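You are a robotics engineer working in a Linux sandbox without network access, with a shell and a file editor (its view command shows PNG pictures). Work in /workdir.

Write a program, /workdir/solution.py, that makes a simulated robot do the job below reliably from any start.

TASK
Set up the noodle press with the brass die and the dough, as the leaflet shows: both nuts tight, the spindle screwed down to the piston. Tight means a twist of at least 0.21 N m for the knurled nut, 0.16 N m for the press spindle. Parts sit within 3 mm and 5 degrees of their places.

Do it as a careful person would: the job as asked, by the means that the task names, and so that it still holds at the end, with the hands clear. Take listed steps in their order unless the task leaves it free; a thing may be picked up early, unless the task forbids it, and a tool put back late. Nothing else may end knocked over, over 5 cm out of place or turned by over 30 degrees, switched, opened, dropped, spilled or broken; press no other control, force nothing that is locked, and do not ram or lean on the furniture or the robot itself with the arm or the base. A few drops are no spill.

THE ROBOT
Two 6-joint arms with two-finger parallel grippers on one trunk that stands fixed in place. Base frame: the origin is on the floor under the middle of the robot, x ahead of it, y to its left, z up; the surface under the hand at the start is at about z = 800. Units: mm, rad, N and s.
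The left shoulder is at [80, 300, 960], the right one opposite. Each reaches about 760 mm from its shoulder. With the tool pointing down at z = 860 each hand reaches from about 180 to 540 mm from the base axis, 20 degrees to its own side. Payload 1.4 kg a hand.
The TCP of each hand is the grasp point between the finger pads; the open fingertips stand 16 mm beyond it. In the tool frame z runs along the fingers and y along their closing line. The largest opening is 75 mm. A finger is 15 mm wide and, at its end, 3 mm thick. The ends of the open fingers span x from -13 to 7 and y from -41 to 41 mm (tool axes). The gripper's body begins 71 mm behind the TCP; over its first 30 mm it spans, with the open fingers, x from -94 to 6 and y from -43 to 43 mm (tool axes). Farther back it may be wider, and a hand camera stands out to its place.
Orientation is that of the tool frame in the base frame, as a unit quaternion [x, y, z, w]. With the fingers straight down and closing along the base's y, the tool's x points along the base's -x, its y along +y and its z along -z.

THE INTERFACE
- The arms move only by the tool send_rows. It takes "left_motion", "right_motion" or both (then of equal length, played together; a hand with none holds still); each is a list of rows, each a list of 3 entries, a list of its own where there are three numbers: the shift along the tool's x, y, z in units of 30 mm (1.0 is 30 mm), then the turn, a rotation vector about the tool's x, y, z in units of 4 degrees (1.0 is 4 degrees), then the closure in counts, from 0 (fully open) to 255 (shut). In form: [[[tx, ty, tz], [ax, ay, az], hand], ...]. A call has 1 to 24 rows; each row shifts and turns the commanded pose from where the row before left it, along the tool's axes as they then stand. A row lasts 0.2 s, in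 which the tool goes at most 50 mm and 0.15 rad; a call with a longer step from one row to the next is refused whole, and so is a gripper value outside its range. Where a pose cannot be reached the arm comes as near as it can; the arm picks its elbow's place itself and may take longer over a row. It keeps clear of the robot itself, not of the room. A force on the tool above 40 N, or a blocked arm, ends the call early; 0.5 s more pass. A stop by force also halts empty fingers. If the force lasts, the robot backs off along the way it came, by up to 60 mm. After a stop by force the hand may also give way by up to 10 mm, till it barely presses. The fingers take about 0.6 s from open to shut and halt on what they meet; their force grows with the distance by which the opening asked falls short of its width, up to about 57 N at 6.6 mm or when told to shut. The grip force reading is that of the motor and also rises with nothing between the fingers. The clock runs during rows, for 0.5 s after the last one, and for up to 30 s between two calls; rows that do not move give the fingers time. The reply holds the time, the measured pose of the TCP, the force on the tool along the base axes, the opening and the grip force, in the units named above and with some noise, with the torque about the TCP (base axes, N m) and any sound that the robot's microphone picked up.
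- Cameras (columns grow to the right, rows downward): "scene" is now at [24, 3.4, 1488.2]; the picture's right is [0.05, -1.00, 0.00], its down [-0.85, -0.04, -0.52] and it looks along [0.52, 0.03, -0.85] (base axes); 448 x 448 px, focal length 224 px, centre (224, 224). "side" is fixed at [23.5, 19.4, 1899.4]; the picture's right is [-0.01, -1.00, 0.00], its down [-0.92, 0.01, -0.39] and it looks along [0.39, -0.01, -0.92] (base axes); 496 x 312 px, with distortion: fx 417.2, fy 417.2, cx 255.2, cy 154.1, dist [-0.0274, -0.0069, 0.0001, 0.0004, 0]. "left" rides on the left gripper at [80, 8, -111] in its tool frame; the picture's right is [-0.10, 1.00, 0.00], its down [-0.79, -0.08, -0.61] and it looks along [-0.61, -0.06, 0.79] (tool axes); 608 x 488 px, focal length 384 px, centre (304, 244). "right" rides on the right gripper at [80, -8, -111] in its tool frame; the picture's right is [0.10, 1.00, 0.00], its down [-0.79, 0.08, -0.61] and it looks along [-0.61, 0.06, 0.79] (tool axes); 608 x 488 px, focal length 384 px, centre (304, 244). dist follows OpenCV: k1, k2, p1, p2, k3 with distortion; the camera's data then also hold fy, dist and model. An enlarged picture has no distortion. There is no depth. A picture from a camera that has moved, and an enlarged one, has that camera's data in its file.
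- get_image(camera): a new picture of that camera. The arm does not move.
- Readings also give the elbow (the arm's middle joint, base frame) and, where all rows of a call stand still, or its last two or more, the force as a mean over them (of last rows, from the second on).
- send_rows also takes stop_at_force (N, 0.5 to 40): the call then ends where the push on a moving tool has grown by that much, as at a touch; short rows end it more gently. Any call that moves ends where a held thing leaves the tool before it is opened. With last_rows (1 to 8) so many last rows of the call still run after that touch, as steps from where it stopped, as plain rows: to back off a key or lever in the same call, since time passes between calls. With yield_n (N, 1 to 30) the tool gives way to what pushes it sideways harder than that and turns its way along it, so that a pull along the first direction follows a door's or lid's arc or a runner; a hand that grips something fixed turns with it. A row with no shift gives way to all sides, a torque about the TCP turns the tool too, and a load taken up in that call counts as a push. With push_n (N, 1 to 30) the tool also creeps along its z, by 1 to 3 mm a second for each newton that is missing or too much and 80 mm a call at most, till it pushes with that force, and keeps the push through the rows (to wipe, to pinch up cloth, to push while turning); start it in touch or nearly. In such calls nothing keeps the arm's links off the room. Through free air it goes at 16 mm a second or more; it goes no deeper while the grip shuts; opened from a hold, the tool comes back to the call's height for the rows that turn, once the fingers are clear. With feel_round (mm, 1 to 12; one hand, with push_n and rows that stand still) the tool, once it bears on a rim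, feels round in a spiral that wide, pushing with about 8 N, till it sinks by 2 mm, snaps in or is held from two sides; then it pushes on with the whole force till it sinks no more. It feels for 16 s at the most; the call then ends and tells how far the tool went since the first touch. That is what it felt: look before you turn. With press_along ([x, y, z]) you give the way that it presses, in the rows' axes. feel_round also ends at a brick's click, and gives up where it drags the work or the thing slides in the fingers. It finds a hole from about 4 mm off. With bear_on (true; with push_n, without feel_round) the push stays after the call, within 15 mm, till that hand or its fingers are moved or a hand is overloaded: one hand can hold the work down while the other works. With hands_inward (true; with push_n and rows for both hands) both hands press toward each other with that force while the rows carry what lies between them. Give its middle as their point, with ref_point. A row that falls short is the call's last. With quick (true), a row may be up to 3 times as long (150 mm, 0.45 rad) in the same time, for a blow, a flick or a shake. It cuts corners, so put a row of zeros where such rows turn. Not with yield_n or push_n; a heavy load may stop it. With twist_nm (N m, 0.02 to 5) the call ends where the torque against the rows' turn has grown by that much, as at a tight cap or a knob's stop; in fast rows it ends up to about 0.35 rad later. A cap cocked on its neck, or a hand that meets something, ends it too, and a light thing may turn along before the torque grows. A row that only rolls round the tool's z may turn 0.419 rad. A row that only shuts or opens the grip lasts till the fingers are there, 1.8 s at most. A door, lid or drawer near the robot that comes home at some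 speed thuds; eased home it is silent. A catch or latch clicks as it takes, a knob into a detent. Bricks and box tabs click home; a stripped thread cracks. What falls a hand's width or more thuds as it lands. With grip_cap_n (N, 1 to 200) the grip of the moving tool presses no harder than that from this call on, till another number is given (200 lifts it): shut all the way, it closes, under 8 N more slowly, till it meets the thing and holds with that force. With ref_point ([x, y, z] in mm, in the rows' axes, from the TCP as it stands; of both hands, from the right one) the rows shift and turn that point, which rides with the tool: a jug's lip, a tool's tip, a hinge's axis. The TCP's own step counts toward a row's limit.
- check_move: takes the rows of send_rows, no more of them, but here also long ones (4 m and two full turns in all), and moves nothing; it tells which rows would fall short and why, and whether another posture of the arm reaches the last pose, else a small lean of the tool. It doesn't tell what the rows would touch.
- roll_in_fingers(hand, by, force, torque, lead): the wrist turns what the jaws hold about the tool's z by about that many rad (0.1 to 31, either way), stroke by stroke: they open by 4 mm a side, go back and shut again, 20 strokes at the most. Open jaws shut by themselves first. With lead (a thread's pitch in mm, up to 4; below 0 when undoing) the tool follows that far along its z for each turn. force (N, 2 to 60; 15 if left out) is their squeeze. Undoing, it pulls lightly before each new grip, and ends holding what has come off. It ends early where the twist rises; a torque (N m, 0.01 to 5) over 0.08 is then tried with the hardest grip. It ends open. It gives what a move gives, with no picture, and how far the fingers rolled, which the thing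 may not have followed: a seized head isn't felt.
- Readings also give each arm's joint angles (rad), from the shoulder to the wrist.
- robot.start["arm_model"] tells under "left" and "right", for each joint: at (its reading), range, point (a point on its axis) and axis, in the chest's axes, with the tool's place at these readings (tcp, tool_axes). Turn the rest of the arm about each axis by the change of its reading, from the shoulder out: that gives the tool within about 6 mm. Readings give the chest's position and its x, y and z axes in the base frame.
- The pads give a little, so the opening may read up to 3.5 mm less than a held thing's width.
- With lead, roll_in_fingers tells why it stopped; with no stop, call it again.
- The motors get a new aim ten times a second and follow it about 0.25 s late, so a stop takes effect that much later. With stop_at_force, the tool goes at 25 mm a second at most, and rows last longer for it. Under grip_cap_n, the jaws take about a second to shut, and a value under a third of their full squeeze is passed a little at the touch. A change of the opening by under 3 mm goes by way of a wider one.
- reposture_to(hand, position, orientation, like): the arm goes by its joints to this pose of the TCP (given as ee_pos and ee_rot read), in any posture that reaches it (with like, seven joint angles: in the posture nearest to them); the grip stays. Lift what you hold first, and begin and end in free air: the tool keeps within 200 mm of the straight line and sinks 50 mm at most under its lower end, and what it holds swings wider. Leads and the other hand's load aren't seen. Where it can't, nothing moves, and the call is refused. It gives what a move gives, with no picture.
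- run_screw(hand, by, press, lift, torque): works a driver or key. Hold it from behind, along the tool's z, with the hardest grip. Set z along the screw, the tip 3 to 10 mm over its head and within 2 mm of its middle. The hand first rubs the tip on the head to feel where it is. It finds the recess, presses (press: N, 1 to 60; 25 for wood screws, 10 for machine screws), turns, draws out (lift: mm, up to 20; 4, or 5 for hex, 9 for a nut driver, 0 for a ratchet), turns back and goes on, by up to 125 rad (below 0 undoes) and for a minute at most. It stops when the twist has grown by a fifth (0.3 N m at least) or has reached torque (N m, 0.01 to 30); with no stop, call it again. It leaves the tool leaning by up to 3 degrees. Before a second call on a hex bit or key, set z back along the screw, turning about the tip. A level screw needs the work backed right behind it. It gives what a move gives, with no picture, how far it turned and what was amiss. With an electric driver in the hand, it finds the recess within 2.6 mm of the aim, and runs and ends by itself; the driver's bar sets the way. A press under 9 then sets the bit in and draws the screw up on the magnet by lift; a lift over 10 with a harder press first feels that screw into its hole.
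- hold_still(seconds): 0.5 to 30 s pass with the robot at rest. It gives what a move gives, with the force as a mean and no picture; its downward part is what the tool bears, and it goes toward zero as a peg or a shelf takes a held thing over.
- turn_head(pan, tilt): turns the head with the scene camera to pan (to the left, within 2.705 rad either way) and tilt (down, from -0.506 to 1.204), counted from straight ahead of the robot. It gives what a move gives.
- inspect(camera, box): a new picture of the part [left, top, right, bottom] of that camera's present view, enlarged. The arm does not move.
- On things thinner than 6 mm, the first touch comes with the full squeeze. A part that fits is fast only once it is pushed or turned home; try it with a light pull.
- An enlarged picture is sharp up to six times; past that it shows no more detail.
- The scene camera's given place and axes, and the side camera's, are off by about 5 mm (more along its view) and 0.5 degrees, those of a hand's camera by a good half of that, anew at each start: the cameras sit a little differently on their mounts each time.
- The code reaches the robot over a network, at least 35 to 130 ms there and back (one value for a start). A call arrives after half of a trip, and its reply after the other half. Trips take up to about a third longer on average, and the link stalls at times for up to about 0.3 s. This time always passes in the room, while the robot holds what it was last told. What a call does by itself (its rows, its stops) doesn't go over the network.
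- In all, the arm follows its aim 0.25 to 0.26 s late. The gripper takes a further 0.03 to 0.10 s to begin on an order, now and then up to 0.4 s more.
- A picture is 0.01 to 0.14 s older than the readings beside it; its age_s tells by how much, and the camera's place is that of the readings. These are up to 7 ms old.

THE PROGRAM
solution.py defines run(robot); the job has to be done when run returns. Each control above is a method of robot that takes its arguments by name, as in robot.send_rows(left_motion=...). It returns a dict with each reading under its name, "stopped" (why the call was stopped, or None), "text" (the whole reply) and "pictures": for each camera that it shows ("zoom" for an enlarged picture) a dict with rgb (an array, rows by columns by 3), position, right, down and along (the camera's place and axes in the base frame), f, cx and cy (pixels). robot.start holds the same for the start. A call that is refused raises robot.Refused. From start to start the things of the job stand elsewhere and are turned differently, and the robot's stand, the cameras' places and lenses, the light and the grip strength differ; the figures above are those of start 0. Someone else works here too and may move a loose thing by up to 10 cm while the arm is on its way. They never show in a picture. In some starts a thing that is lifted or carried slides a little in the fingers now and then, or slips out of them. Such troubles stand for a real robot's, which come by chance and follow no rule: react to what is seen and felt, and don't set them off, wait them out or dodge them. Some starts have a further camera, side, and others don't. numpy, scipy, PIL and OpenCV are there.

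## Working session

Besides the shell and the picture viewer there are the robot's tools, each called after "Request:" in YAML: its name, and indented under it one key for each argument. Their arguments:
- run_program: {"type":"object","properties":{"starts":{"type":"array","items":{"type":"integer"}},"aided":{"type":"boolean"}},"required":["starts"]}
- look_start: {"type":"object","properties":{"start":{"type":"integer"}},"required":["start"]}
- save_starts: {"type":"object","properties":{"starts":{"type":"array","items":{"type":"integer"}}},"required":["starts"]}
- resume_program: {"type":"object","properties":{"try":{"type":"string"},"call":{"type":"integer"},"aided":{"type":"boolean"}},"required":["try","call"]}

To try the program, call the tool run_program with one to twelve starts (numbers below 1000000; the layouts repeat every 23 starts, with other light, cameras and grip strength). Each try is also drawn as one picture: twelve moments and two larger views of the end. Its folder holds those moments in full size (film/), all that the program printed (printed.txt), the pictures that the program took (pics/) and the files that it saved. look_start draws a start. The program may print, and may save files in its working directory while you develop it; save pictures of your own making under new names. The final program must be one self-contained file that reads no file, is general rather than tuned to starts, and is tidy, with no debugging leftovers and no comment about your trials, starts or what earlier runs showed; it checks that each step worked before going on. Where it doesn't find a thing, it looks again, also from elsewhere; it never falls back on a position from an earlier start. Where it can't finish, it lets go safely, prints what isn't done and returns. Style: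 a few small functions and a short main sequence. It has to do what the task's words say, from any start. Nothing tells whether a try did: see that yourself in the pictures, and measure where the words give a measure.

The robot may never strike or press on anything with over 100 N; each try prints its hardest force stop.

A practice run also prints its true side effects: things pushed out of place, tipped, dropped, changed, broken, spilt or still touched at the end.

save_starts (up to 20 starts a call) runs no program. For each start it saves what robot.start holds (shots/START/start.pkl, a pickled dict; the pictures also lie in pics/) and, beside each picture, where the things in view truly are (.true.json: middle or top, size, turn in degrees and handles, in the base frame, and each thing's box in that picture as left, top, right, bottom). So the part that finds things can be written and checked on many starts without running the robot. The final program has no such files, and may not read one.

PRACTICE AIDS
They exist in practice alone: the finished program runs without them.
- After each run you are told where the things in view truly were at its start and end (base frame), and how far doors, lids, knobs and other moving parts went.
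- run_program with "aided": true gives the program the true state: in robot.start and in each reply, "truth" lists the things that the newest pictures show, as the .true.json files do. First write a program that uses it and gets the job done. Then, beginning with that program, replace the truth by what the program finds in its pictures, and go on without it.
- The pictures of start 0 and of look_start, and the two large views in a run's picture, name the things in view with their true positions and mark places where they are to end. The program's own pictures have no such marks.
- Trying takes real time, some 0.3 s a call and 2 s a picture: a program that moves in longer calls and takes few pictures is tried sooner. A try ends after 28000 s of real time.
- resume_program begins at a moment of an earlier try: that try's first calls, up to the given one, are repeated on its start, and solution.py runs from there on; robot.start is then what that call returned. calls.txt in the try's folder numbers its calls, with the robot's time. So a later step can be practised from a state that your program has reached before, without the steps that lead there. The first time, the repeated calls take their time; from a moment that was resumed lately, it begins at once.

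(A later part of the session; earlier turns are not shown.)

Request:
run_program:
  starts: [69,72,73,74,75,76,78,79,80,82,88,89]

```text
start 69: the program ran to its end; ended at 2337 s after 1170 calls; force stops 0; side effects: none; picture: runs/024_start69/film.png
truly, at the start (base frame, mm): press stand middle [435.0, 19.0, 895.0], turned 149.0 degrees; round noodle die middle [303.0, 348.0, 810.0], turned 173.0 degrees; press barrel middle [490.0, 199.0, 842.0], turned 77.0 degrees; rice dough roll middle [548.0, 399.0, 824.0], turned -88.0 degrees; press piston middle [277.0, 82.0, 817.0], turned 92.0 degrees; press yoke middle [499.0, -337.0, 809.0], turned 4.0 degrees; knurled nut middle [575.0, -213.0, 808.0], turned 35.0 degrees; knurled nut middle [271.0, -23.0, 808.0], turned -75.0 degrees; press spindle middle [470.0, -188.0, 854.0], turned -99.0 degrees; dough board middle [410.0, 310.0, 804.0], turned -86.0 degrees; spindle block middle [470.0, -188.0, 822.0], turned -114.0 degrees; flat noodle die middle [300.0, 205.0, 810.0], turned -90.0 degrees; steel bowl middle [540.0, -545.0, 830.0], turned 90.0 degrees; leaflet middle [699.0, 147.0, 933.0], turned -90.0 degrees; tea towel middle [650.0, 568.0, 803.0]; round chopping block middle [420.0, -710.0, 825.0], turned 90.0 degrees
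truly, at the end (base frame, mm): press stand middle [435.0, 19.0, 895.0], turned 149.0 degrees; round noodle die middle [435.0, 19.0, 889.0], turned -167.0 degrees; press barrel middle [434.0, 19.0, 931.0], turned 47.0 degrees; rice dough roll middle [434.0, 20.0, 913.0], turned -139.0 degrees; press piston middle [434.0, 19.0, 954.0], turned 71.0 degrees; press yoke middle [435.0, 19.0, 984.0], turned -31.0 degrees; knurled nut middle [493.0, -16.0, 991.0], turned 3.0 degrees; knurled nut middle [377.0, 54.0, 991.0], turned -108.0 degrees; press spindle middle [435.0, 19.0, 1015.0], turned -116.0 degrees; flat noodle die middle [300.0, 205.0, 810.0], turned -90.0 degrees; dough board middle [410.0, 310.0, 804.0], turned -86.0 degrees; spindle block middle [466.0, -183.0, 822.0], turned -112.0 degrees
truly, parts that move: shiny gas stove cartridge lid turns from 0 (shut) to 105 (open) degrees: -0 at the start, -0 to -0 on the way, -0 at the end
trouble: the die slipped out
trouble: something is in the way of the right hand
trouble: something is in the way of the right hand
trouble: the right hand cannot reach
trouble: the spindle slipped out

start 72: the program ran to its end; ended at 1759 s after 853 calls; force stops 0; side effects: none; picture: runs/024_start72/film.png
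truly, at the start (base frame, mm): press stand middle [412.0, -61.0, 895.0], turned -85.0 degrees; round noodle die middle [285.0, 38.0, 810.0], turned -71.0 degrees; press barrel middle [544.0, 72.0, 842.0], turned -7.0 degrees; rice dough roll middle [255.0, 353.0, 824.0], turned 157.0 degrees; press piston middle [459.0, 123.0, 817.0], turned -76.0 degrees; press yoke middle [331.0, -407.0, 809.0], turned -99.0 degrees; knurled nut middle [235.0, -103.0, 808.0], turned 135.0 degrees; knurled nut middle [548.0, -59.0, 808.0], turned 63.0 degrees; press spindle middle [480.0, -289.0, 854.0], turned -57.0 degrees; dough board middle [410.0, 260.0, 804.0], turned -86.0 degrees; spindle block middle [480.0, -289.0, 822.0], turned -72.0 degrees; flat noodle die middle [300.0, 155.0, 810.0], turned -90.0 degrees; steel bowl middle [540.0, -595.0, 830.0], turned 90.0 degrees; tea towel middle [650.0, 518.0, 803.0]; leaflet middle [716.0, 103.0, 933.0], turned -82.0 degrees
truly, at the end (base frame, mm): press stand middle [412.0, -61.0, 895.0], turned -85.0 degrees; round noodle die middle [412.0, -61.0, 889.0], turned -86.0 degrees; press barrel middle [412.0, -60.0, 931.0], turned -22.0 degrees; rice dough roll middle [410.0, -59.0, 913.0], turned -178.0 degrees; press piston middle [412.0, -61.0, 954.0], turned -103.0 degrees; press yoke middle [412.0, -60.0, 984.0], turned -85.0 degrees; knurled nut middle [417.0, -129.0, 991.0], turned 10.0 degrees; knurled nut middle [406.0, 7.0, 991.0], turned 7.0 degrees; press spindle middle [412.0, -60.0, 1015.0], turned -33.0 degrees; flat noodle die middle [300.0, 155.0, 810.0], turned -90.0 degrees; dough board middle [410.0, 260.0, 804.0], turned -86.0 degrees; spindle block middle [480.0, -288.0, 822.0], turned -72.0 degrees
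truly, parts that move: shiny gas stove cartridge lid turns from 0 (shut) to 105 (open) degrees: -0 at the start, -0 to -0 on the way, -0 at the end

start 73: the program ran to its end; ended at 2111 s after 1040 calls; force stops 0; side effects: none; picture: runs/024_start73/film.png
truly, at the start (base frame, mm): press stand middle [437.0, -30.0, 895.0], turned -105.0 degrees; round noodle die middle [353.0, 343.0, 810.0], turned -136.0 degrees; press barrel middle [584.0, 105.0, 842.0], turned 63.0 degrees; rice dough roll middle [461.0, 224.0, 832.0], turned -88.0 degrees; press piston middle [520.0, 356.0, 817.0], turned -31.0 degrees; press yoke middle [346.0, -308.0, 809.0], turned 81.0 degrees; knurled nut middle [390.0, -186.0, 808.0], turned 68.0 degrees; knurled nut middle [288.0, 83.0, 808.0], turned -48.0 degrees; press spindle middle [630.0, -157.0, 854.0], turned -84.0 degrees; flat noodle die middle [350.0, 205.0, 810.0], turned -90.0 degrees; dough board middle [445.0, 197.0, 804.0], turned -75.0 degrees; spindle block middle [630.0, -157.0, 822.0], turned -99.0 degrees; steel bowl middle [590.0, -545.0, 830.0], turned 90.0 degrees; leaflet middle [761.0, 136.0, 933.0], turned -83.0 degrees; tea towel middle [700.0, 568.0, 803.0]
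truly, at the end (base frame, mm): press stand middle [437.0, -30.0, 895.0], turned -106.0 degrees; round noodle die middle [437.0, -30.0, 889.0], turned 105.0 degrees; press barrel middle [436.0, -30.0, 931.0], turned 27.0 degrees; rice dough roll middle [437.0, -30.0, 913.0], turned -104.0 degrees; press piston middle [436.0, -30.0, 954.0], turned -86.0 degrees; press yoke middle [436.0, -30.0, 984.0], turned 75.0 degrees; knurled nut middle [419.0, -95.0, 991.0], turned 21.0 degrees; knurled nut middle [455.0, 36.0, 991.0], turned -64.0 degrees; press spindle middle [436.0, -30.0, 1015.0], turned -39.0 degrees; flat noodle die middle [350.0, 205.0, 810.0], turned -90.0 degrees; dough board middle [445.0, 197.0, 804.0], turned -75.0 degrees
truly, parts that move: shiny gas stove cartridge lid turns from 0 (shut) to 105 (open) degrees: -0 at the start, -0 to -0 on the way, -0 at the end
trouble: the yoke does not go in

start 74: the program ran to its end; ended at 2194 s after 1114 calls; force stops 0; side effects: none; picture: runs/024_start74/film.png
truly, at the start (base frame, mm): press stand middle [506.0, 7.0, 895.0], turned 176.0 degrees; round noodle die middle [317.0, 431.0, 810.0], turned 70.0 degrees; press barrel middle [494.0, 245.0, 842.0], turned 99.0 degrees; rice dough roll middle [539.0, 343.0, 824.0], turned -87.0 degrees; press piston middle [277.0, 163.0, 817.0], turned -54.0 degrees; press yoke middle [342.0, -250.0, 809.0], turned -38.0 degrees; knurled nut middle [398.0, -105.0, 808.0], turned -111.0 degrees; knurled nut middle [335.0, -97.0, 808.0], turned -175.0 degrees; press spindle middle [541.0, -156.0, 854.0], turned -80.0 degrees; flat noodle die middle [350.0, 255.0, 810.0], turned -90.0 degrees; dough board middle [460.0,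 360.0, 804.0], turned -86.0 degrees; spindle block middle [541.0, -156.0, 822.0], turned -95.0 degrees; steel bowl middle [590.0, -495.0, 830.0], turned 90.0 degrees; leaflet middle [726.0, 195.0, 933.0], turned -92.0 degrees; round chopping block middle [470.0, -660.0, 825.0], turned 90.0 degrees; tea towel middle [700.0, 618.0, 803.0]
truly, at the end (base frame, mm): press stand middle [506.0, 7.0, 895.0], turned 176.0 degrees; round noodle die middle [505.0, 7.0, 889.0], turned 45.0 degrees; press barrel middle [505.0, 7.0, 931.0], turned 74.0 degrees; rice dough roll middle [504.0, 8.0, 913.0], turned -124.0 degrees; press piston middle [504.0, 7.0, 954.0], turned -91.0 degrees; press yoke middle [506.0, 7.0, 984.0], turned -4.0 degrees; knurled nut middle [573.0, 2.0, 991.0], turned 159.0 degrees; knurled nut middle [438.0, 12.0, 991.0], turned 162.0 degrees; press spindle middle [506.0, 7.0, 1015.0], turned -31.0 degrees; flat noodle die middle [350.0, 255.0, 810.0], turned -90.0 degrees; dough board middle [460.0, 360.0, 804.0], turned -86.0 degrees; spindle block middle [538.0, -157.0, 822.0], turned -95.0 degrees
trouble: the die does not go in
trouble: something is in the way of the left hand

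start 75: the program ran to its end; ended at 1746 s after 864 calls; force stops 0; side effects: none; picture: runs/024_start75/film.png
truly, at the start (base frame, mm): press stand middle [441.0, -59.0, 895.0], turned -78.0 degrees; round noodle die middle [526.0, 123.0, 810.0], turned 171.0 degrees; press barrel middle [422.0, 98.0, 842.0], turned 66.0 degrees; rice dough roll middle [267.0, -40.0, 824.0], turned -89.0 degrees; press piston middle [493.0, 213.0, 817.0], turned -173.0 degrees; press yoke middle [328.0, -378.0, 809.0], turned 118.0 degrees; knurled nut middle [368.0, -198.0, 808.0], turned -15.0 degrees; knurled nut middle [533.0, -206.0, 808.0], turned -62.0 degrees; press spindle middle [566.0, -290.0, 854.0], turned -82.0 degrees; dough board middle [410.0, 210.0, 804.0], turned -86.0 degrees; spindle block middle [566.0, -290.0, 822.0], turned -97.0 degrees; flat noodle die middle [300.0, 105.0, 810.0], turned -90.0 degrees; tea towel middle [650.0, 468.0, 803.0]; steel bowl middle [540.0, -645.0, 830.0], turned 90.0 degrees; leaflet middle [699.0, 43.0, 933.0], turned -96.0 degrees
truly, at the end (base frame, mm): press stand middle [441.0, -59.0, 895.0], turned -78.0 degrees; round noodle die middle [441.0, -59.0, 889.0], turned 134.0 degrees; press barrel middle [440.0, -59.0, 931.0], turned 57.0 degrees; rice dough roll middle [439.0, -58.0, 913.0], turned -108.0 degrees; press piston middle [440.0, -60.0, 954.0], turned 158.0 degrees; press yoke middle [440.0, -58.0, 984.0], turned 102.0 degrees; knurled nut middle [426.0, 8.0, 991.0], turned -46.0 degrees; knurled nut middle [455.0, -125.0, 991.0], turned -171.0 degrees; press spindle middle [440.0, -58.0, 1015.0], turned -37.0 degrees; dough board middle [410.0, 210.0, 804.0], turned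 -86.0 degrees; flat noodle die middle [300.0, 105.0, 810.0], turned -90.0 degrees
truly, parts that move: shiny gas stove cartridge lid turns from 0 (shut) to 105 (open) degrees: -0 at the start, -0 to -0 on the way, -0 at the end
trouble: the die is not where it was

start 76: the program ran to its end; ended at 2154 s after 1116 calls; force stops 0; side effects: none; picture: runs/024_start76/film.png
truly, at the start (base frame, mm): press stand middle [527.0, -120.0, 895.0], turned 20.0 degrees; round noodle die middle [440.0, 293.0, 810.0], turned 18.0 degrees; press barrel middle [426.0, 208.0, 842.0], turned -100.0 degrees; rice dough roll middle [639.0, 80.0, 824.0], turned -105.0 degrees; press piston middle [505.0, 60.0, 817.0], turned 152.0 degrees; press yoke middle [501.0, -339.0, 809.0], turned 97.0 degrees; knurled nut middle [369.0, -109.0, 808.0], turned 8.0 degrees; knurled nut middle [377.0, -412.0, 808.0], turned -133.0 degrees; press spindle middle [649.0, -366.0, 854.0], turned -103.0 degrees; dough board middle [510.0, 160.0, 804.0], turned -86.0 degrees; flat noodle die middle [400.0, 55.0, 810.0], turned -90.0 degrees; round chopping block middle [520.0, -860.0, 825.0], turned 90.0 degrees; steel bowl middle [640.0, -695.0, 830.0], turned 90.0 degrees; tea towel middle [750.0, 418.0, 803.0]; spindle block middle [649.0, -366.0, 822.0], turned -118.0 degrees
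truly, at the end (base frame, mm): press stand middle [526.0, -120.0, 895.0], turned 20.0 degrees; round noodle die middle [527.0, -120.0, 889.0], turned -62.0 degrees; press barrel middle [527.0, -119.0, 931.0], turned -179.0 degrees; rice dough roll middle [529.0, -120.0, 913.0], turned -86.0 degrees; press piston middle [527.0, -119.0, 954.0], turned 132.0 degrees; press yoke middle [527.0, -120.0, 984.0], turned -160.0 degrees; knurled nut middle [590.0, -97.0, 991.0], turned -90.0 degrees; knurled nut middle [462.0, -143.0, 991.0], turned -135.0 degrees; press spindle middle [527.0, -120.0, 1015.0], turned -53.0 degrees; flat noodle die middle [400.0, 55.0, 810.0], turned -90.0 degrees; dough board middle [510.0, 160.0, 804.0], turned -86.0 degrees; spindle block middle [645.0, -366.0, 822.0], turned -118.0 degrees
truly, parts that move: shiny gas stove cartridge lid turns from 0 (shut) to 105 (open) degrees: -0 at the start, -0 to -0 on the way, -0 at the end
trouble: the dough is not where it was
trouble: something is in the way of the right hand
trouble: the spindle does not go down tight
trouble: the grip on the spindle missed

start 78: the program ran to its end; ended at 1680 s after 829 calls; force stops 0; side effects: none; picture: runs/024_start78/film.png
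truly, at the start (base frame, mm): press stand middle [442.0, -144.0, 895.0], turned 176.0 degrees; round noodle die middle [596.0, 187.0, 810.0], turned -95.0 degrees; press barrel middle [472.0, 68.0, 842.0], turned 125.0 degrees; rice dough roll middle [274.0, 106.0, 824.0], turned 123.0 degrees; press piston middle [395.0, -17.0, 817.0], turned 28.0 degrees; press yoke middle [352.0, -414.0, 809.0], turned -159.0 degrees; knurled nut middle [611.0, -308.0, 808.0], turned -134.0 degrees; knurled nut middle [286.0, -280.0, 808.0], turned 54.0 degrees; press spindle middle [498.0, -316.0, 854.0], turned -91.0 degrees; spindle block middle [498.0, -316.0, 822.0], turned -106.0 degrees; dough board middle [460.0, 210.0, 804.0], turned -86.0 degrees; flat noodle die middle [350.0, 105.0, 810.0], turned -90.0 degrees; tea towel middle [700.0, 468.0, 803.0]; steel bowl middle [590.0, -645.0, 830.0], turned 90.0 degrees
truly, at the end (base frame, mm): press stand middle [441.0, -144.0, 895.0], turned 176.0 degrees; round noodle die middle [441.0, -143.0, 889.0], turned -178.0 degrees; press barrel middle [441.0, -144.0, 931.0], turned 112.0 degrees; rice dough roll middle [443.0, -143.0, 913.0], turned 53.0 degrees; press piston middle [442.0, -144.0, 954.0], turned 38.0 degrees; press yoke middle [441.0, -143.0, 984.0], turned -3.0 degrees; knurled nut middle [509.0, -148.0, 991.0], turned -125.0 degrees; knurled nut middle [374.0, -139.0, 991.0], turned 112.0 degrees; press spindle middle [441.0, -143.0, 1015.0], turned -43.0 degrees; flat noodle die middle [350.0, 105.0, 810.0], turned -90.0 degrees; spindle block middle [497.0, -316.0, 822.0], turned -106.0 degrees; dough board middle [460.0, 210.0, 804.0], turned -86.0 degrees
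truly, parts that move: shiny gas stove cartridge lid turns from 0 (shut) to 105 (open) degrees: -0 at the start, -0 to -0 on the way, -0 at the end
trouble: the piston is not where it was

start 79: the program ran to its end; ended at 1904 s after 961 calls; force stops 0; side effects: none; picture: runs/024_start79/film.png
truly, at the start (base frame, mm): press stand middle [556.0, -4.0, 895.0], turned -81.0 degrees; round noodle die middle [350.0, 364.0, 810.0], turned 67.0 degrees; press barrel middle [477.0, 145.0, 842.0], turned -96.0 degrees; rice dough roll middle [576.0, 213.0, 824.0], turned 39.0 degrees; press piston middle [406.0, 134.0, 817.0], turned 91.0 degrees; press yoke middle [426.0, -250.0, 809.0], turned -71.0 degrees; knurled nut middle [342.0, -8.0, 808.0], turned -37.0 degrees; knurled nut middle [407.0, 67.0, 808.0], turned -55.0 degrees; press spindle middle [612.0, -190.0, 854.0], turned -72.0 degrees; flat noodle die middle [400.0, 205.0, 810.0], turned -90.0 degrees; dough board middle [510.0, 310.0, 804.0], turned -86.0 degrees; spindle block middle [612.0, -190.0, 822.0], turned -87.0 degrees; steel bowl middle [640.0, -545.0, 830.0], turned 90.0 degrees; round chopping block middle [520.0, -710.0, 825.0], turned 90.0 degrees; leaflet middle [809.0, 134.0, 933.0], turned -103.0 degrees
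truly, at the end (base frame, mm): press stand middle [556.0, -4.0, 895.0], turned -81.0 degrees; round noodle die middle [556.0, -4.0, 889.0], turned 9.0 degrees; press barrel middle [555.0, -4.0, 931.0], turned -126.0 degrees; rice dough roll middle [556.0, -3.0, 913.0], turned 17.0 degrees; press piston middle [555.0, -5.0, 954.0], turned 57.0 degrees; press yoke middle [556.0, -5.0, 984.0], turned -81.0 degrees; knurled nut middle [567.0, -71.0, 991.0], turned -113.0 degrees; knurled nut middle [545.0, 63.0, 991.0], turned -103.0 degrees; press spindle middle [556.0, -5.0, 1015.0], turned -23.0 degrees; flat noodle die middle [400.0, 205.0, 810.0], turned -90.0 degrees; dough board middle [510.0, 310.0, 804.0], turned -86.0 degrees; spindle block middle [601.0, -193.0, 822.0], turned -87.0 degrees
trouble: the die is not where it was
trouble: the spindle slipped out
trouble: something is in the way of the left hand
trouble: something is in the way of the left hand

start 80: the program ran to its end; ended at 1629 s after 808 calls; force stops 0; side effects: none; picture: runs/024_start80/film.png
truly, at the start (base frame, mm): press stand middle [464.0, -74.0, 895.0], turned 114.0 degrees; round noodle die middle [225.0, 18.0, 810.0], turned 152.0 degrees; press barrel middle [506.0, 157.0, 842.0], turned 28.0 degrees; rice dough roll middle [285.0, 299.0, 824.0], turned 51.0 degrees; press piston middle [328.0, -50.0, 817.0], turned 8.0 degrees; press yoke middle [310.0, -342.0, 809.0], turned 39.0 degrees; knurled nut middle [369.0, 91.0, 808.0], turned -5.0 degrees; knurled nut middle [311.0, -171.0, 808.0], turned -157.0 degrees; press spindle middle [556.0, -274.0, 854.0], turned -66.0 degrees; dough board middle [410.0, 210.0, 804.0], turned -86.0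 degrees; spindle block middle [556.0, -274.0, 822.0], turned -81.0 degrees; flat noodle die middle [300.0, 105.0, 810.0], turned -90.0 degrees; tea towel middle [650.0, 468.0, 803.0]; steel bowl middle [540.0, -645.0, 830.0], turned 90.0 degrees; leaflet middle [683.0, 2.0, 933.0], turned -93.0 degrees
truly, at the end (base frame, mm): press stand middle [464.0, -74.0, 895.0], turned 114.0 degrees; round noodle die middle [464.0, -74.0, 889.0], turned 97.0 degrees; press barrel middle [464.0, -73.0, 931.0], turned 10.0 degrees; rice dough roll middle [464.0, -72.0, 913.0], turned -79.0 degrees; press piston middle [465.0, -73.0, 954.0], turned 2.0 degrees; press yoke middle [464.0, -73.0, 984.0], turned 114.0 degrees; knurled nut middle [436.0, -12.0, 991.0], turned -62.0 degrees; knurled nut middle [492.0, -136.0, 991.0], turned -153.0 degrees; press spindle middle [464.0, -73.0, 1015.0], turned -35.0 degrees; flat noodle die middle [300.0, 105.0, 810.0], turned -90.0 degrees; dough board middle [410.0, 210.0, 804.0], turned -86.0 degrees; spindle block middle [553.0, -274.0, 822.0], turned -81.0 degrees
truly, parts that move: shiny gas stove cartridge lid turns from 0 (shut) to 105 (open) degrees: -0 at the start, -0 to -0 on the way, -0 at the end

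start 82: the program ran to its end; ended at 1758 s after 871 calls; force stops 0; side effects: none; picture: runs/024_start82/film.png
truly, at the start (base frame, mm): press stand middle [401.0, -53.0, 895.0], turned 92.0 degrees; round noodle die middle [555.0, 236.0, 810.0], turned 151.0 degrees; press barrel middle [468.0, -220.0, 842.0], turned 3.0 degrees; rice dough roll middle [293.0, 203.0, 824.0], turned -82.0 degrees; press piston middle [520.0, -104.0, 817.0], turned 90.0 degrees; press yoke middle [382.0, -279.0, 809.0], turned -87.0 degrees; knurled nut middle [297.0, -252.0, 808.0], turned 75.0 degrees; knurled nut middle [460.0, -297.0, 808.0], turned -51.0 degrees; press spindle middle [572.0, -304.0, 854.0], turned -64.0 degrees; dough board middle [460.0, 210.0, 804.0], turned -86.0 degrees; spindle block middle [572.0, -304.0, 822.0], turned -79.0 degrees; flat noodle die middle [350.0, 105.0, 810.0], turned -90.0 degrees; tea towel middle [700.0, 468.0, 803.0]; steel bowl middle [590.0, -645.0, 830.0], turned 90.0 degrees; leaflet middle [712.0, 26.0, 933.0], turned -91.0 degrees
truly, at the end (base frame, mm): press stand middle [401.0, -53.0, 895.0], turned 92.0 degrees; round noodle die middle [401.0, -53.0, 889.0], turned 93.0 degrees; press barrel middle [401.0, -52.0, 931.0], turned 24.0 degrees; rice dough roll middle [402.0, -50.0, 913.0], turned -28.0 degrees; press piston middle [401.0, -53.0, 954.0], turned 82.0 degrees; press yoke middle [401.0, -53.0, 984.0], turned -87.0 degrees; knurled nut middle [399.0, 15.0, 991.0], turned -18.0 degrees; knurled nut middle [404.0, -121.0, 991.0], turned -78.0 degrees; press spindle middle [401.0, -53.0, 1015.0], turned -36.0 degrees; flat noodle die middle [350.0, 105.0, 810.0], turned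 -90.0 degrees; dough board middle [460.0, 210.0, 804.0], turned -86.0 degrees; spindle block middle [572.0, -304.0, 822.0], turned -79.0 degrees
truly, parts that move: shiny gas stove cartridge lid turns from 0 (shut) to 105 (open) degrees: -0 at the start, -0 to -0 on the way, -0 at the end
trouble: something is in the way of the right hand

start 88: the program ran to its end; ended at 1889 s after 947 calls; force stops 0; side effects: none; picture: runs/024_start88/film.png
truly, at the start (base frame, mm): press stand middle [370.0, -28.0, 895.0], turned -91.0 degrees; round noodle die middle [250.0, 284.0, 810.0], turned -156.0 degrees; press barrel middle [503.0, 192.0, 842.0], turned -6.0 degrees; rice dough roll middle [547.0, 38.0, 824.0], turned -77.0 degrees; press piston middle [409.0, 159.0, 817.0], turned 154.0 degrees; press yoke middle [254.0, 5.0, 809.0], turned -85.0 degrees; knurled nut middle [378.0, -304.0, 808.0], turned 30.0 degrees; knurled nut middle [515.0, -108.0, 808.0], turned 79.0 degrees; press spindle middle [371.0, -200.0, 854.0], turned -76.0 degrees; dough board middle [410.0, 260.0, 804.0], turned -86.0 degrees; spindle block middle [371.0, -200.0, 822.0], turned -91.0 degrees; flat noodle die middle [300.0, 155.0, 810.0], turned -90.0 degrees; steel bowl middle [540.0, -595.0, 830.0], turned 90.0 degrees; tea towel middle [650.0, 518.0, 803.0]; leaflet middle [724.0, 67.0, 933.0], turned -95.0 degrees
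truly, at the end (base frame, mm): press stand middle [370.0, -29.0, 895.0], turned -91.0 degrees; round noodle die middle [370.0, -29.0, 889.0], turned -157.0 degrees; press barrel middle [370.0, -29.0, 931.0], turned -18.0 degrees; rice dough roll middle [368.0, -29.0, 913.0], turned -82.0 degrees; press piston middle [370.0, -29.0, 954.0], turned 122.0 degrees; press yoke middle [371.0, -29.0, 984.0], turned -91.0 degrees; knurled nut middle [369.0, -97.0, 991.0], turned 12.0 degrees; knurled nut middle [371.0, 39.0, 991.0], turned 40.0 degrees; press spindle middle [371.0, -29.0, 1015.0], turned -27.0 degrees; flat noodle die middle [300.0, 155.0, 810.0], turned -90.0 degrees; dough board middle [410.0, 260.0, 804.0], turned -86.0 degrees; spindle block middle [372.0, -200.0, 822.0], turned -91.0 degrees
trouble: the right hand finds no free way

start 89: the program ran to its end; ended at 2241 s after 1199 calls; force stops 0; side effects: none; picture: runs/024_start89/film.png
truly, at the start (base frame, mm): press stand middle [506.0, 33.0, 895.0], turned 4.0 degrees; round noodle die middle [360.0, 340.0, 810.0], turned -32.0 degrees; press barrel middle [455.0, -127.0, 842.0], turned 96.0 degrees; rice dough roll middle [367.0, 15.0, 824.0], turned 102.0 degrees; press piston middle [506.0, 206.0, 817.0], turned -126.0 degrees; press yoke middle [402.0, -203.0, 809.0], turned -179.0 degrees; knurled nut middle [486.0, -269.0, 808.0], turned 87.0 degrees; knurled nut middle [426.0, -274.0, 808.0], turned -6.0 degrees; press spindle middle [583.0, -188.0, 854.0], turned -73.0 degrees; flat noodle die middle [400.0, 205.0, 810.0], turned -90.0 degrees; dough board middle [510.0, 310.0, 804.0], turned -86.0 degrees; spindle block middle [583.0, -188.0,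 822.0], turned -88.0 degrees; steel bowl middle [640.0, -545.0, 830.0], turned 90.0 degrees; leaflet middle [787.0, 177.0, 933.0], turned -89.0 degrees; round chopping block middle [520.0, -710.0, 825.0], turned 90.0 degrees; tea towel middle [750.0, 568.0, 803.0]
truly, at the end (base frame, mm): press stand middle [506.0, 33.0, 895.0], turned 4.0 degrees; round noodle die middle [506.0, 33.0, 889.0], turned -81.0 degrees; press barrel middle [506.0, 33.0, 931.0], turned 108.0 degrees; rice dough roll middle [506.0, 31.0, 913.0], turned 93.0 degrees; press piston middle [506.0, 32.0, 954.0], turned -160.0 degrees; press yoke middle [505.0, 32.0, 984.0], turned -176.0 degrees; knurled nut middle [574.0, 37.0, 991.0], turned 84.0 degrees; knurled nut middle [438.0, 29.0, 991.0], turned -13.0 degrees; press spindle middle [505.0, 32.0, 1015.0], turned -14.0 degrees; flat noodle die middle [400.0, 205.0, 810.0], turned -90.0 degrees; dough board middle [510.0, 310.0, 804.0], turned -86.0 degrees; spindle block middle [578.0, -189.0, 822.0], turned -88.0 degrees
trouble: the spindle is not where it was
trouble: the spindle is not where it was
```

```bash
cd /workdir; ls; wc -l src/*.py solution.py; cat lg.sh; ls tries | tail -30
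```

```text
build.py
dev
kin.py
lg.sh
mont.py
pics
runs
shots
solution.py
src
start0
v
   190 src/a_geometry.py
   104 src/b_parts.py
    94 src/c_belief.py
   289 src/d_vision.py
   267 src/e_arm.py
   175 src/f_cell.py
   144 src/g_find.py
   121 src/h_plan.py
   181 src/i_skills.py
   114 src/j_screw.py
   105 src/k_job.py
  1934 solution.py
  3718 total
#!/bin/bash
# lg.sh runprefix start [grep -v pattern]
sed 's/\. / /g; s/\.\]/]/g; s/  */ /g; s/\[ /[/g; s/ \]/]/g; s/\(\.[0-9][0-9]\)[0-9]*/\1/g' runs/$1*_start$2/log.txt | grep -v -E "${3:-^$}" | cut -c1-${W:-200}ls: cannot access 'tries': No such file or directory
```

```bash
cd /workdir; cat src/a_geometry.py src/b_parts.py src/c_belief.py
```

```text
"""Sets up the noodle press: die, barrel, dough, piston, yoke, both nuts, spindle.

Every part has a small solid model. Its edges are matched in the pictures, and one Kalman
filter holds the poses of the parts together with the errors of the arms and the cameras.
The top of the press is too high for an upright tool, so the hands lean and turn the nuts
and the spindle in strokes about the thread's own axis.  Units: mm, rad, N.
"""
from collections import namedtuple
from functools import cached_property

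import cv2
import numpy as np
from scipy.linalg import block_diag
from scipy.spatial import ConvexHull, Delaunay
from scipy.spatial.transform import Rotation

DEG = np.pi / 180
UP = np.array([0., 0., 1.])
TABLE = 800.
ORIGIN = np.array([400., 0., 900.])     # twists are taken about this point


class Failed(Exception):
    """A step that could not be done."""


# ---------------------------------------------------------------- frames

def norm(v):
    return np.linalg.norm(v, axis=-1)


def rot(vector):
    return Rotation.from_rotvec(vector).as_matrix()


def rotvec(R):
    return Rotation.from_matrix(R).as_rotvec()


def frame(position=(0, 0, 0), R=np.eye(3)):
    T = np.eye(4)
    T[:3, :3], T[:3, 3] = R, position
    return T


def inv(T):
    return np.linalg.inv(T)


def apply(T, points):
    return np.asarray(points, float) @ np.swapaxes(T[..., :3, :3], -1, -2) + \
        (T[:3, 3] if T.ndim == 2 else T[:, None, :3, 3])


def turned(angle):
    return frame(R=rot(angle * UP))


def raised(T, height):
    return frame(height * UP) @ T


def heading(T):
    return np.arctan2(T[1, 0], T[0, 0])


def tilt(T):
    return np.arccos(np.clip(T[2, 2], -1, 1))


def between(A, B, share):
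    turn = rotvec(B[:3, :3] @ A[:3, :3].T)
    return frame(A[:3, 3] + share * (B[:3, 3] - A[:3, 3]), rot(share * turn) @ A[:3, :3])


# ---------------------------------------------------------------- solids

def ring(x, radius, z):
    """Points and tangents along a level circle."""
    t = np.linspace(0, 2 * np.pi, 56 if radius > 10 else 20, endpoint=False)
    return np.c_[x + radius * np.cos(t), radius * np.sin(t), z + 0 * t,
                 -np.sin(t), np.cos(t), 0 * t]


def line(a, b):
    """Points and tangents along a straight edge."""
    a, step = np.array(a, float), np.subtract(b, a)
    count = int(np.clip(norm(step) / 3, 3, 24))
    share = np.arange(1, count + 1)[:, None] / (count + 1)
    return np.c_[a + share * step, np.tile(step / norm(step), (count, 1))]


def cylinder_span(x, radius, start, way):
    """Where rays enter and leave an endless upright cylinder."""
    p, d = start[:, :2] - (x, 0), way[:, :2]
    a, b = (d * d).sum(1) + 1e-12, (p * d).sum(1)
    half = np.sqrt(np.maximum(b * b - a * ((p * p).sum(1) - radius ** 2), 0))
    return (-b - half) / a, (-b + half) / a


class Solid:
    """A convex body within planes and, if it has a radius, a cylinder; it may have bores."""

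    def __init__(self, colour, planes, corners, outline, radius=0, x=0, bores=()):
        self.colour, self.planes, self.corners = colour, np.array(planes, float), corners
        self.outline, self.radius, self.x, self.bores = outline, radius, x, bores

    def edges(self, eye):
        if not self.radius:
            return self.outline
        dx, dy = eye[0] - self.x, eye[1]
        side = np.arccos(min(1, self.radius / np.hypot(dx, dy)))
        low, high = self.corners[:, 2].min(), self.corners[:, 2].max()
        feet = [(self.x + self.radius * np.cos(t), self.radius * np.sin(t))
                for t in np.arctan2(dy, dx) + np.array([side, -side])]
        return self.outline + [line((*p, low), (*p, high)) for p in feet if high - low > 3]

    def blocks(self, start, way, length):
        rate = way @ self.planes[:, :3].T + 1e-12
        t = -(start @ self.planes[:, :3].T + self.planes[:, 3] + .05) / rate
        enter = np.where(rate < 0, t, 0).max(1).clip(0)
        leave = np.minimum(np.where(rate > 0, t, 1e4).min(1), length)
        if self.radius:
            first, last = cylinder_span(self.x, self.radius - .05, start, way)
            enter, leave = np.maximum(enter, first), np.minimum(leave, last)
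        hit = leave - enter > .3
        for x, radius in self.bores:
            first, last = cylinder_span(x, radius + .05, start, way)
            hit &= (first > enter + .2) | (last < leave - .2)
        return hit

    def distance(self, points):
        depth = points @ self.planes[:, :3].T + self.planes[:, 3]
        if self.radius:
            side = norm(points[..., :2] - (self.x, 0)) - self.radius
            depth = np.stack([depth.max(-1), side], -1)
        else:
            low, high = self.corners.min(0), self.corners.max(0)
            boxed = norm(np.maximum(np.maximum(low - points, points - high), 0))
            return np.where(boxed > 0, np.maximum(boxed, depth.max(-1)), depth.max(-1))
        return norm(depth.clip(0)) + depth.max(-1).clip(max=0)


class Bar(Solid):
    """A box with rounded edges; only its silhouette shows."""

    def __init__(self, colour, half, height, rounding):
        core = np.subtract(half, rounding)
        self.middle, self.rounding = height * UP, rounding
        outline = plate(colour, [core[:2]], height - core[2], height + core[2]).outline
        outline += [line(self.middle + core * (x, y, -1), self.middle + core * (x, y, 1))
                    for x in (-1, 1) for y in (-1, 1)]
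        body = plate(colour, [core[:2] + rounding / 2], *height + np.array([-1, 1]) * (core[2] + rounding / 2))
        super().__init__(colour, body.planes, body.corners, outline)

    def edges(self, eye):
        found = []
        for edge in self.outline:
            outward = np.sign(edge[0, :3] - self.middle) * (1 - abs(edge[0, 3:]))
            normal = np.cross(edge[0, 3:], edge[0, :3] - eye)
            normal *= np.sign(normal @ outward) / norm(normal)
            if (normal * outward > -1e-6).all():
                found.append(edge + np.r_[self.rounding * normal, 0, 0, 0])
        return found


def tube(colour, radius, low, high, bore=0, x=0, rims=(0, 1)):
    levels = [(low, high)[i] for i in rims]
    outline = [ring(x, r, z) for r in (radius, bore) if r for z in levels]
    corners = np.vstack([ring(x, radius, z)[::4, :3] for z in (low, high)])
    return Solid(colour, [(0, 0, 1, -high), (0, 0, -1, low)], corners, outline,
                 radius, x, [(x, bore)] if bore else [])


def plate(colour, quarter, low, high, bores=(), rims=(0, 1)):
    """A prism whose plan is the given quarter, mirrored both ways."""
    q = np.array(quarter, float)
    plan = np.r_[q, q[::-1] * (-1, 1), -q, q[::-1] * (1, -1)]
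    levels = [(low, high)[i] for i in rims]
    outline = [ring(x, r, z) for x, r in bores for z in levels]
    for a, b in zip(plan, np.roll(plan, -1, 0)):
        outline += [line((*a, z), (*b, z)) for z in levels]
    return hull(colour, [(*p, z) for p in plan for z in (low, high)], outline, bores)


def hull(colour, corners, outline=(), bores=()):
    planes = np.unique(ConvexHull(corners).equations.round(6), axis=0)
    return Solid(colour, planes, np.array(corners, float), list(outline), bores=bores)


# ---------------------------------------------------------------- the parts

POST, SHELF, SHOULDER, STUD = 68., 85., 174.3, 190.     # the stand: post distance and heights
FACE = [(-210, -96, 0), (210, -96, 0), (210, 55, 265), (-210, 55, 265)]     # of the leaflet


def cup(colour):
    return [tube(colour, 29.75, 6, 21, 27.5, rims=[1]), tube(colour, 29.75, 6, 9, rims=[0]),
            tube(colour, 23.5, 1.5, 6, rims=[]), tube(colour, 22.2, 0, 1.5, rims=[0])]


SHAPES = {
    'stand': [plate('green', [(89.3, 64.3)], 0, 15.8, rims=[1]),
              plate('green', [(80.8, 13.6), (20, 35.9)], SHELF - 7.5, SHELF, [(0, 24)])]
    + [solid for x in (-POST, POST) for solid in (
        tube('any', 6.95, 16, SHELF - 7.5, x=x, rims=[0]),
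        tube('any', 6.95, SHELF, SHOULDER, x=x),
        tube('any', 3.8, SHOULDER, STUD, x=x, rims=[]))],
    'die': cup('brass'),
    'spare die': cup('any'),
    'barrel': [tube('any', 25.75, 0, 85, 22.65)],
    'dough': [tube('any', 21, 3, 45), tube('any', 18, 0, 48)],
    'piston': [tube('blue', 21.8, 2, 14), tube('blue', 8, 14, 33.5), tube('blue', 20, 0, 2, rims=[])],
    'yoke': [plate('green', [(80.9, 13.9)], 0, 7.9, [(-POST, 4.8), (POST, 4.8)]),
             tube('brass', 13, 7.9, 18, 7.5)],
    'nut': [tube('black', 14.6, 5, 16, rims=[0]), tube('black', 13.9, 16, 16.8, 4.1, rims=[1]),
            tube('black', 10, 0, 5, rims=[])],
    'spindle': [Bar('red', (28, 8, 8), 76, 2.5), tube('thread', 5.3, 0, 68, rims=[])],
    'block': [plate('wood', [(40, 40)], 0, 12, rims=[1]), tube('wood', 18, 12, 45, 7.4)],
    'board': [plate('wood', [(35, 35)], 0, 8, rims=[1])],
    'leaflet': [hull('any', [(x, y, z) for x in (-210, 210) for y, z in ((-96, 0), (55, 265), (96, 0))],
                     [line(a, b) for a, b in zip(FACE, np.roll(FACE, 1, 0))])],
    'trunk': [plate('black', [(385, 172)], -100, 48)]
    + [hull('black', [(side * 300 + x, y, z) for x in (-60, 60) for y in (0, -135) for z in (0, 210)])
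       for side in (-1, 1)],
}

# How to hold a part: the fingertips' height on it, its width there, the squeeze.
GRIPS = {'die': (8.5, 60, 35), 'barrel': (62, 52, 45), 'dough': (33, 42, 15), 'piston': (20, 16, 30),
         'yoke': (7.5, 26, 55), 'nut': (5.5, 29.5, 57), 'spindle': (67, 56, 50)}

# Where a part goes, as heights on the stand: of its foot at first touch, at release and at rest.
FLOOR = SHELF + 3
SEATS = {'die': (SHELF, SHELF - 6, SHELF - 6), 'barrel': (SHELF + 15, FLOOR, FLOOR),
         'dough': (FLOOR + 85, FLOOR + 55, FLOOR), 'piston': (FLOOR + 85, FLOOR + 66, FLOOR + 48),
         'yoke': (STUD, SHOULDER, SHOULDER), 'nut': (STUD, STUD - 2, SHOULDER + 8),
         'spindle': (SHOULDER + 18, SHOULDER + 16, FLOOR + 82)}

# A thread's pitch, and the twist in N m that counts as tight.
THREADS = {'nut': (1.25, .21), 'spindle': (5., .16)}


def headings(first, last, step, pose=np.eye(4)):
    return [turned(angle * DEG) @ pose for angle in range(first, last, step)]


def lying(radius, middle):
    return frame((0, middle, radius), rot([np.pi / 2, 0, 0]))


# The ways in which things may rest on the table, apart from upright and round.
RESTS = {'stand': headings(0, 180, 5), 'yoke': headings(0, 180, 4), 'leaflet': headings(-130, -50, 2),
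         'block': headings(0, 90, 6), 'board': headings(0, 90, 6), 'spindle': headings(0, 180, 9)}
TOPPLED = {'barrel': headings(0, 180, 9, lying(26, 42)), 'dough': headings(0, 180, 12, lying(21, 24)),
           'spindle': headings(0, 360, 6, lying(7, 76))}

TIP = np.array([6.5, 0, 15.5])      # the fingers' lowest corner when the tool leans

# A finger in sections: tool z, near and far tool x, thickness.
FINGER = [(15.5, 6.5, -3, 3), (-8, 7, -23, 9), (-46, 8, -48, 26), (-70, 8, -92, 26)]


def hand_solids(opening):
    solids = [hull('black', [(x, y, z) for x in (8, -94) for y in (-62, 62) for z in (-62, -100)]),
              tube('black', 38, -250, -100, x=-42, rims=[])]
    for side in (-1, 1):
        for pair in zip(FINGER, FINGER[1:]):
            solids.append(hull('black', [(x, side * (opening / 2 + y), z)
                                         for z, near, far, thick in pair
                                         for x in (near + .7, far - .7) for y in (-.7, thick + .7)]))
    return solids


def finger_outline(opening):
    """The fingers' edges as the hand's own camera sees them."""
    inner = [(-8.3, 0, 13.1), (-25.2, 0, -10.4), (-46.2, 0, -42.4)]
    outer = [(6.3, 2.6, 13.1), (6.3, 7.1, -12.2), (6.3, 15.7, -32.4)]
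    edges = [line(*(np.add(pair, (0, opening / 2, 0)) * (1, side, 1)))
             for side in (-1, 1) for run in (inner, outer) for pair in zip(run, run[1:])]
    return [hull('black', np.r_[np.eye(3), [(0, 0, 0)]] - 500 * UP, edges)]


def hand_balls(opening, side):
    """Balls (x, y, z, radius) that fill the hand, its camera and its wrist."""
    levels = np.array([14, 8, 1, -8, -18, -30, -44, -58])
    near, far, thick = (np.interp(-levels, -np.array(FINGER)[:, 0], column)
                        for column in np.array(FINGER).T[1:])
    balls = [np.c_[x, way * (opening + thick) / 2, levels, thick / 2]
             for way in (-1, 1) for x in (near - thick / 2, far + thick / 2)]
    balls += [[(x, y, -84, 23)] for x in (-74, -12) for y in (-42, 0, 42)]
    return np.vstack(balls + [[(80, 8 * side, -114, 28), (45, 0, -120, 16), (-42, 0, -135, 45),
                               (55, 0, -72, 12), (32, 0, -40, 8)]])


# ---------------------------------------------------------------- what is known, and how well

class Belief:
    """One Gaussian over the values of all blocks (poses and arm errors)."""

    def __init__(self):
        self.blocks, self.cov = [], np.zeros((0, 0))

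    def add(self, block, sigma):
        block.slots = np.arange(len(sigma)) + len(self.cov)
        self.blocks.append(block)
        self.cov = block_diag(self.cov, np.diag(np.square(sigma)))

    def loosen(self, slots, root, keep=1.):
        self.cov[slots] *= np.reshape(keep, (-1, 1))
        self.cov[:, slots] *= keep
        self.cov[np.ix_(slots, slots)] += root @ root.T

    def root(self):
        scale = np.sqrt(np.diag(self.cov)) + 1e-12
        values, vectors = np.linalg.eigh(self.cov / np.outer(scale, scale))
        return scale[:, None] * (vectors * np.sqrt(values.clip(0)))[:, values > 1e-10]

    def values(self):
        return [block.value for block in self.blocks]

    def set(self, values, change=None):
        for block, value in zip(self.blocks, values):
            block.value = value if change is None else block.changed(value, change[block.slots])


def spread(across, along, lean=0., spin=0.):
    """Standard deviations of a pose in its own axes: two in mm, two in degrees."""
    return np.array([across, across, along, lean * DEG, lean * DEG, spin * DEG])


class Node:
    """An uncertain pose, given in the frame of its parent."""

    def __init__(self, belief, parent, value, sigma):
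        self.belief, self.parent, self.value = belief, parent, value
        belief.add(self, sigma)

    @staticmethod
    def changed(value, change):
        return value @ frame(change[:3], rot(change[3:]))

    def pose(self):
        return self.parent.pose() @ self.value if self.parent else self.value

    def jacobian(self):
        J = self.parent.jacobian() if self.parent else np.zeros((6, len(self.belief.cov)))
        T = self.pose()
        R = T[:3, :3]
        J[:, self.slots] = np.block([[R, np.cross(R.T, ORIGIN - T[:3, 3]).T], [0 * R, R]])
        return J

    def put(self, parent, pose, sigma):
        """Starts afresh from this pose in the base frame."""
        self.parent, self.value = parent, inv(parent.pose()) @ pose
        self.belief.loosen(self.slots, np.diag(sigma), keep=0.)

    def freedom(self):
        """Takes from a change of pose what a grip forbids: a held part slides only between the pads."""
        if not isinstance(self.parent, Arm):
            return np.eye(6)
        closing = np.outer(self.value[1, :3], self.value[1, :3])
        return block_diag(np.eye(3) - .85 * closing, .3 * np.eye(3) + .7 * closing)

    def loosen(self, sigma):
        self.belief.loosen(self.slots, self.freedom() * sigma)


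class Part(Node):
    def __init__(self, belief, name, kind):
        super().__init__(belief, None, np.eye(4), np.zeros(6))
        self.name, self.kind = name, kind
        self.share, self.missed = 0., []    # how well it matched when found; where a hand missed it
        self.grasps = []                    # the hands and directions with which picking it up failed

    @property
    def solids(self):
        return SHAPES[self.kind]

    @property
    def known(self):
        return self.parent is not None

    def corners(self):
        return np.vstack([solid.corners for solid in self.solids])

    def middle(self):
        return apply(self.pose(), (self.corners().min(0) + self.corners().max(0)) / 2)
```

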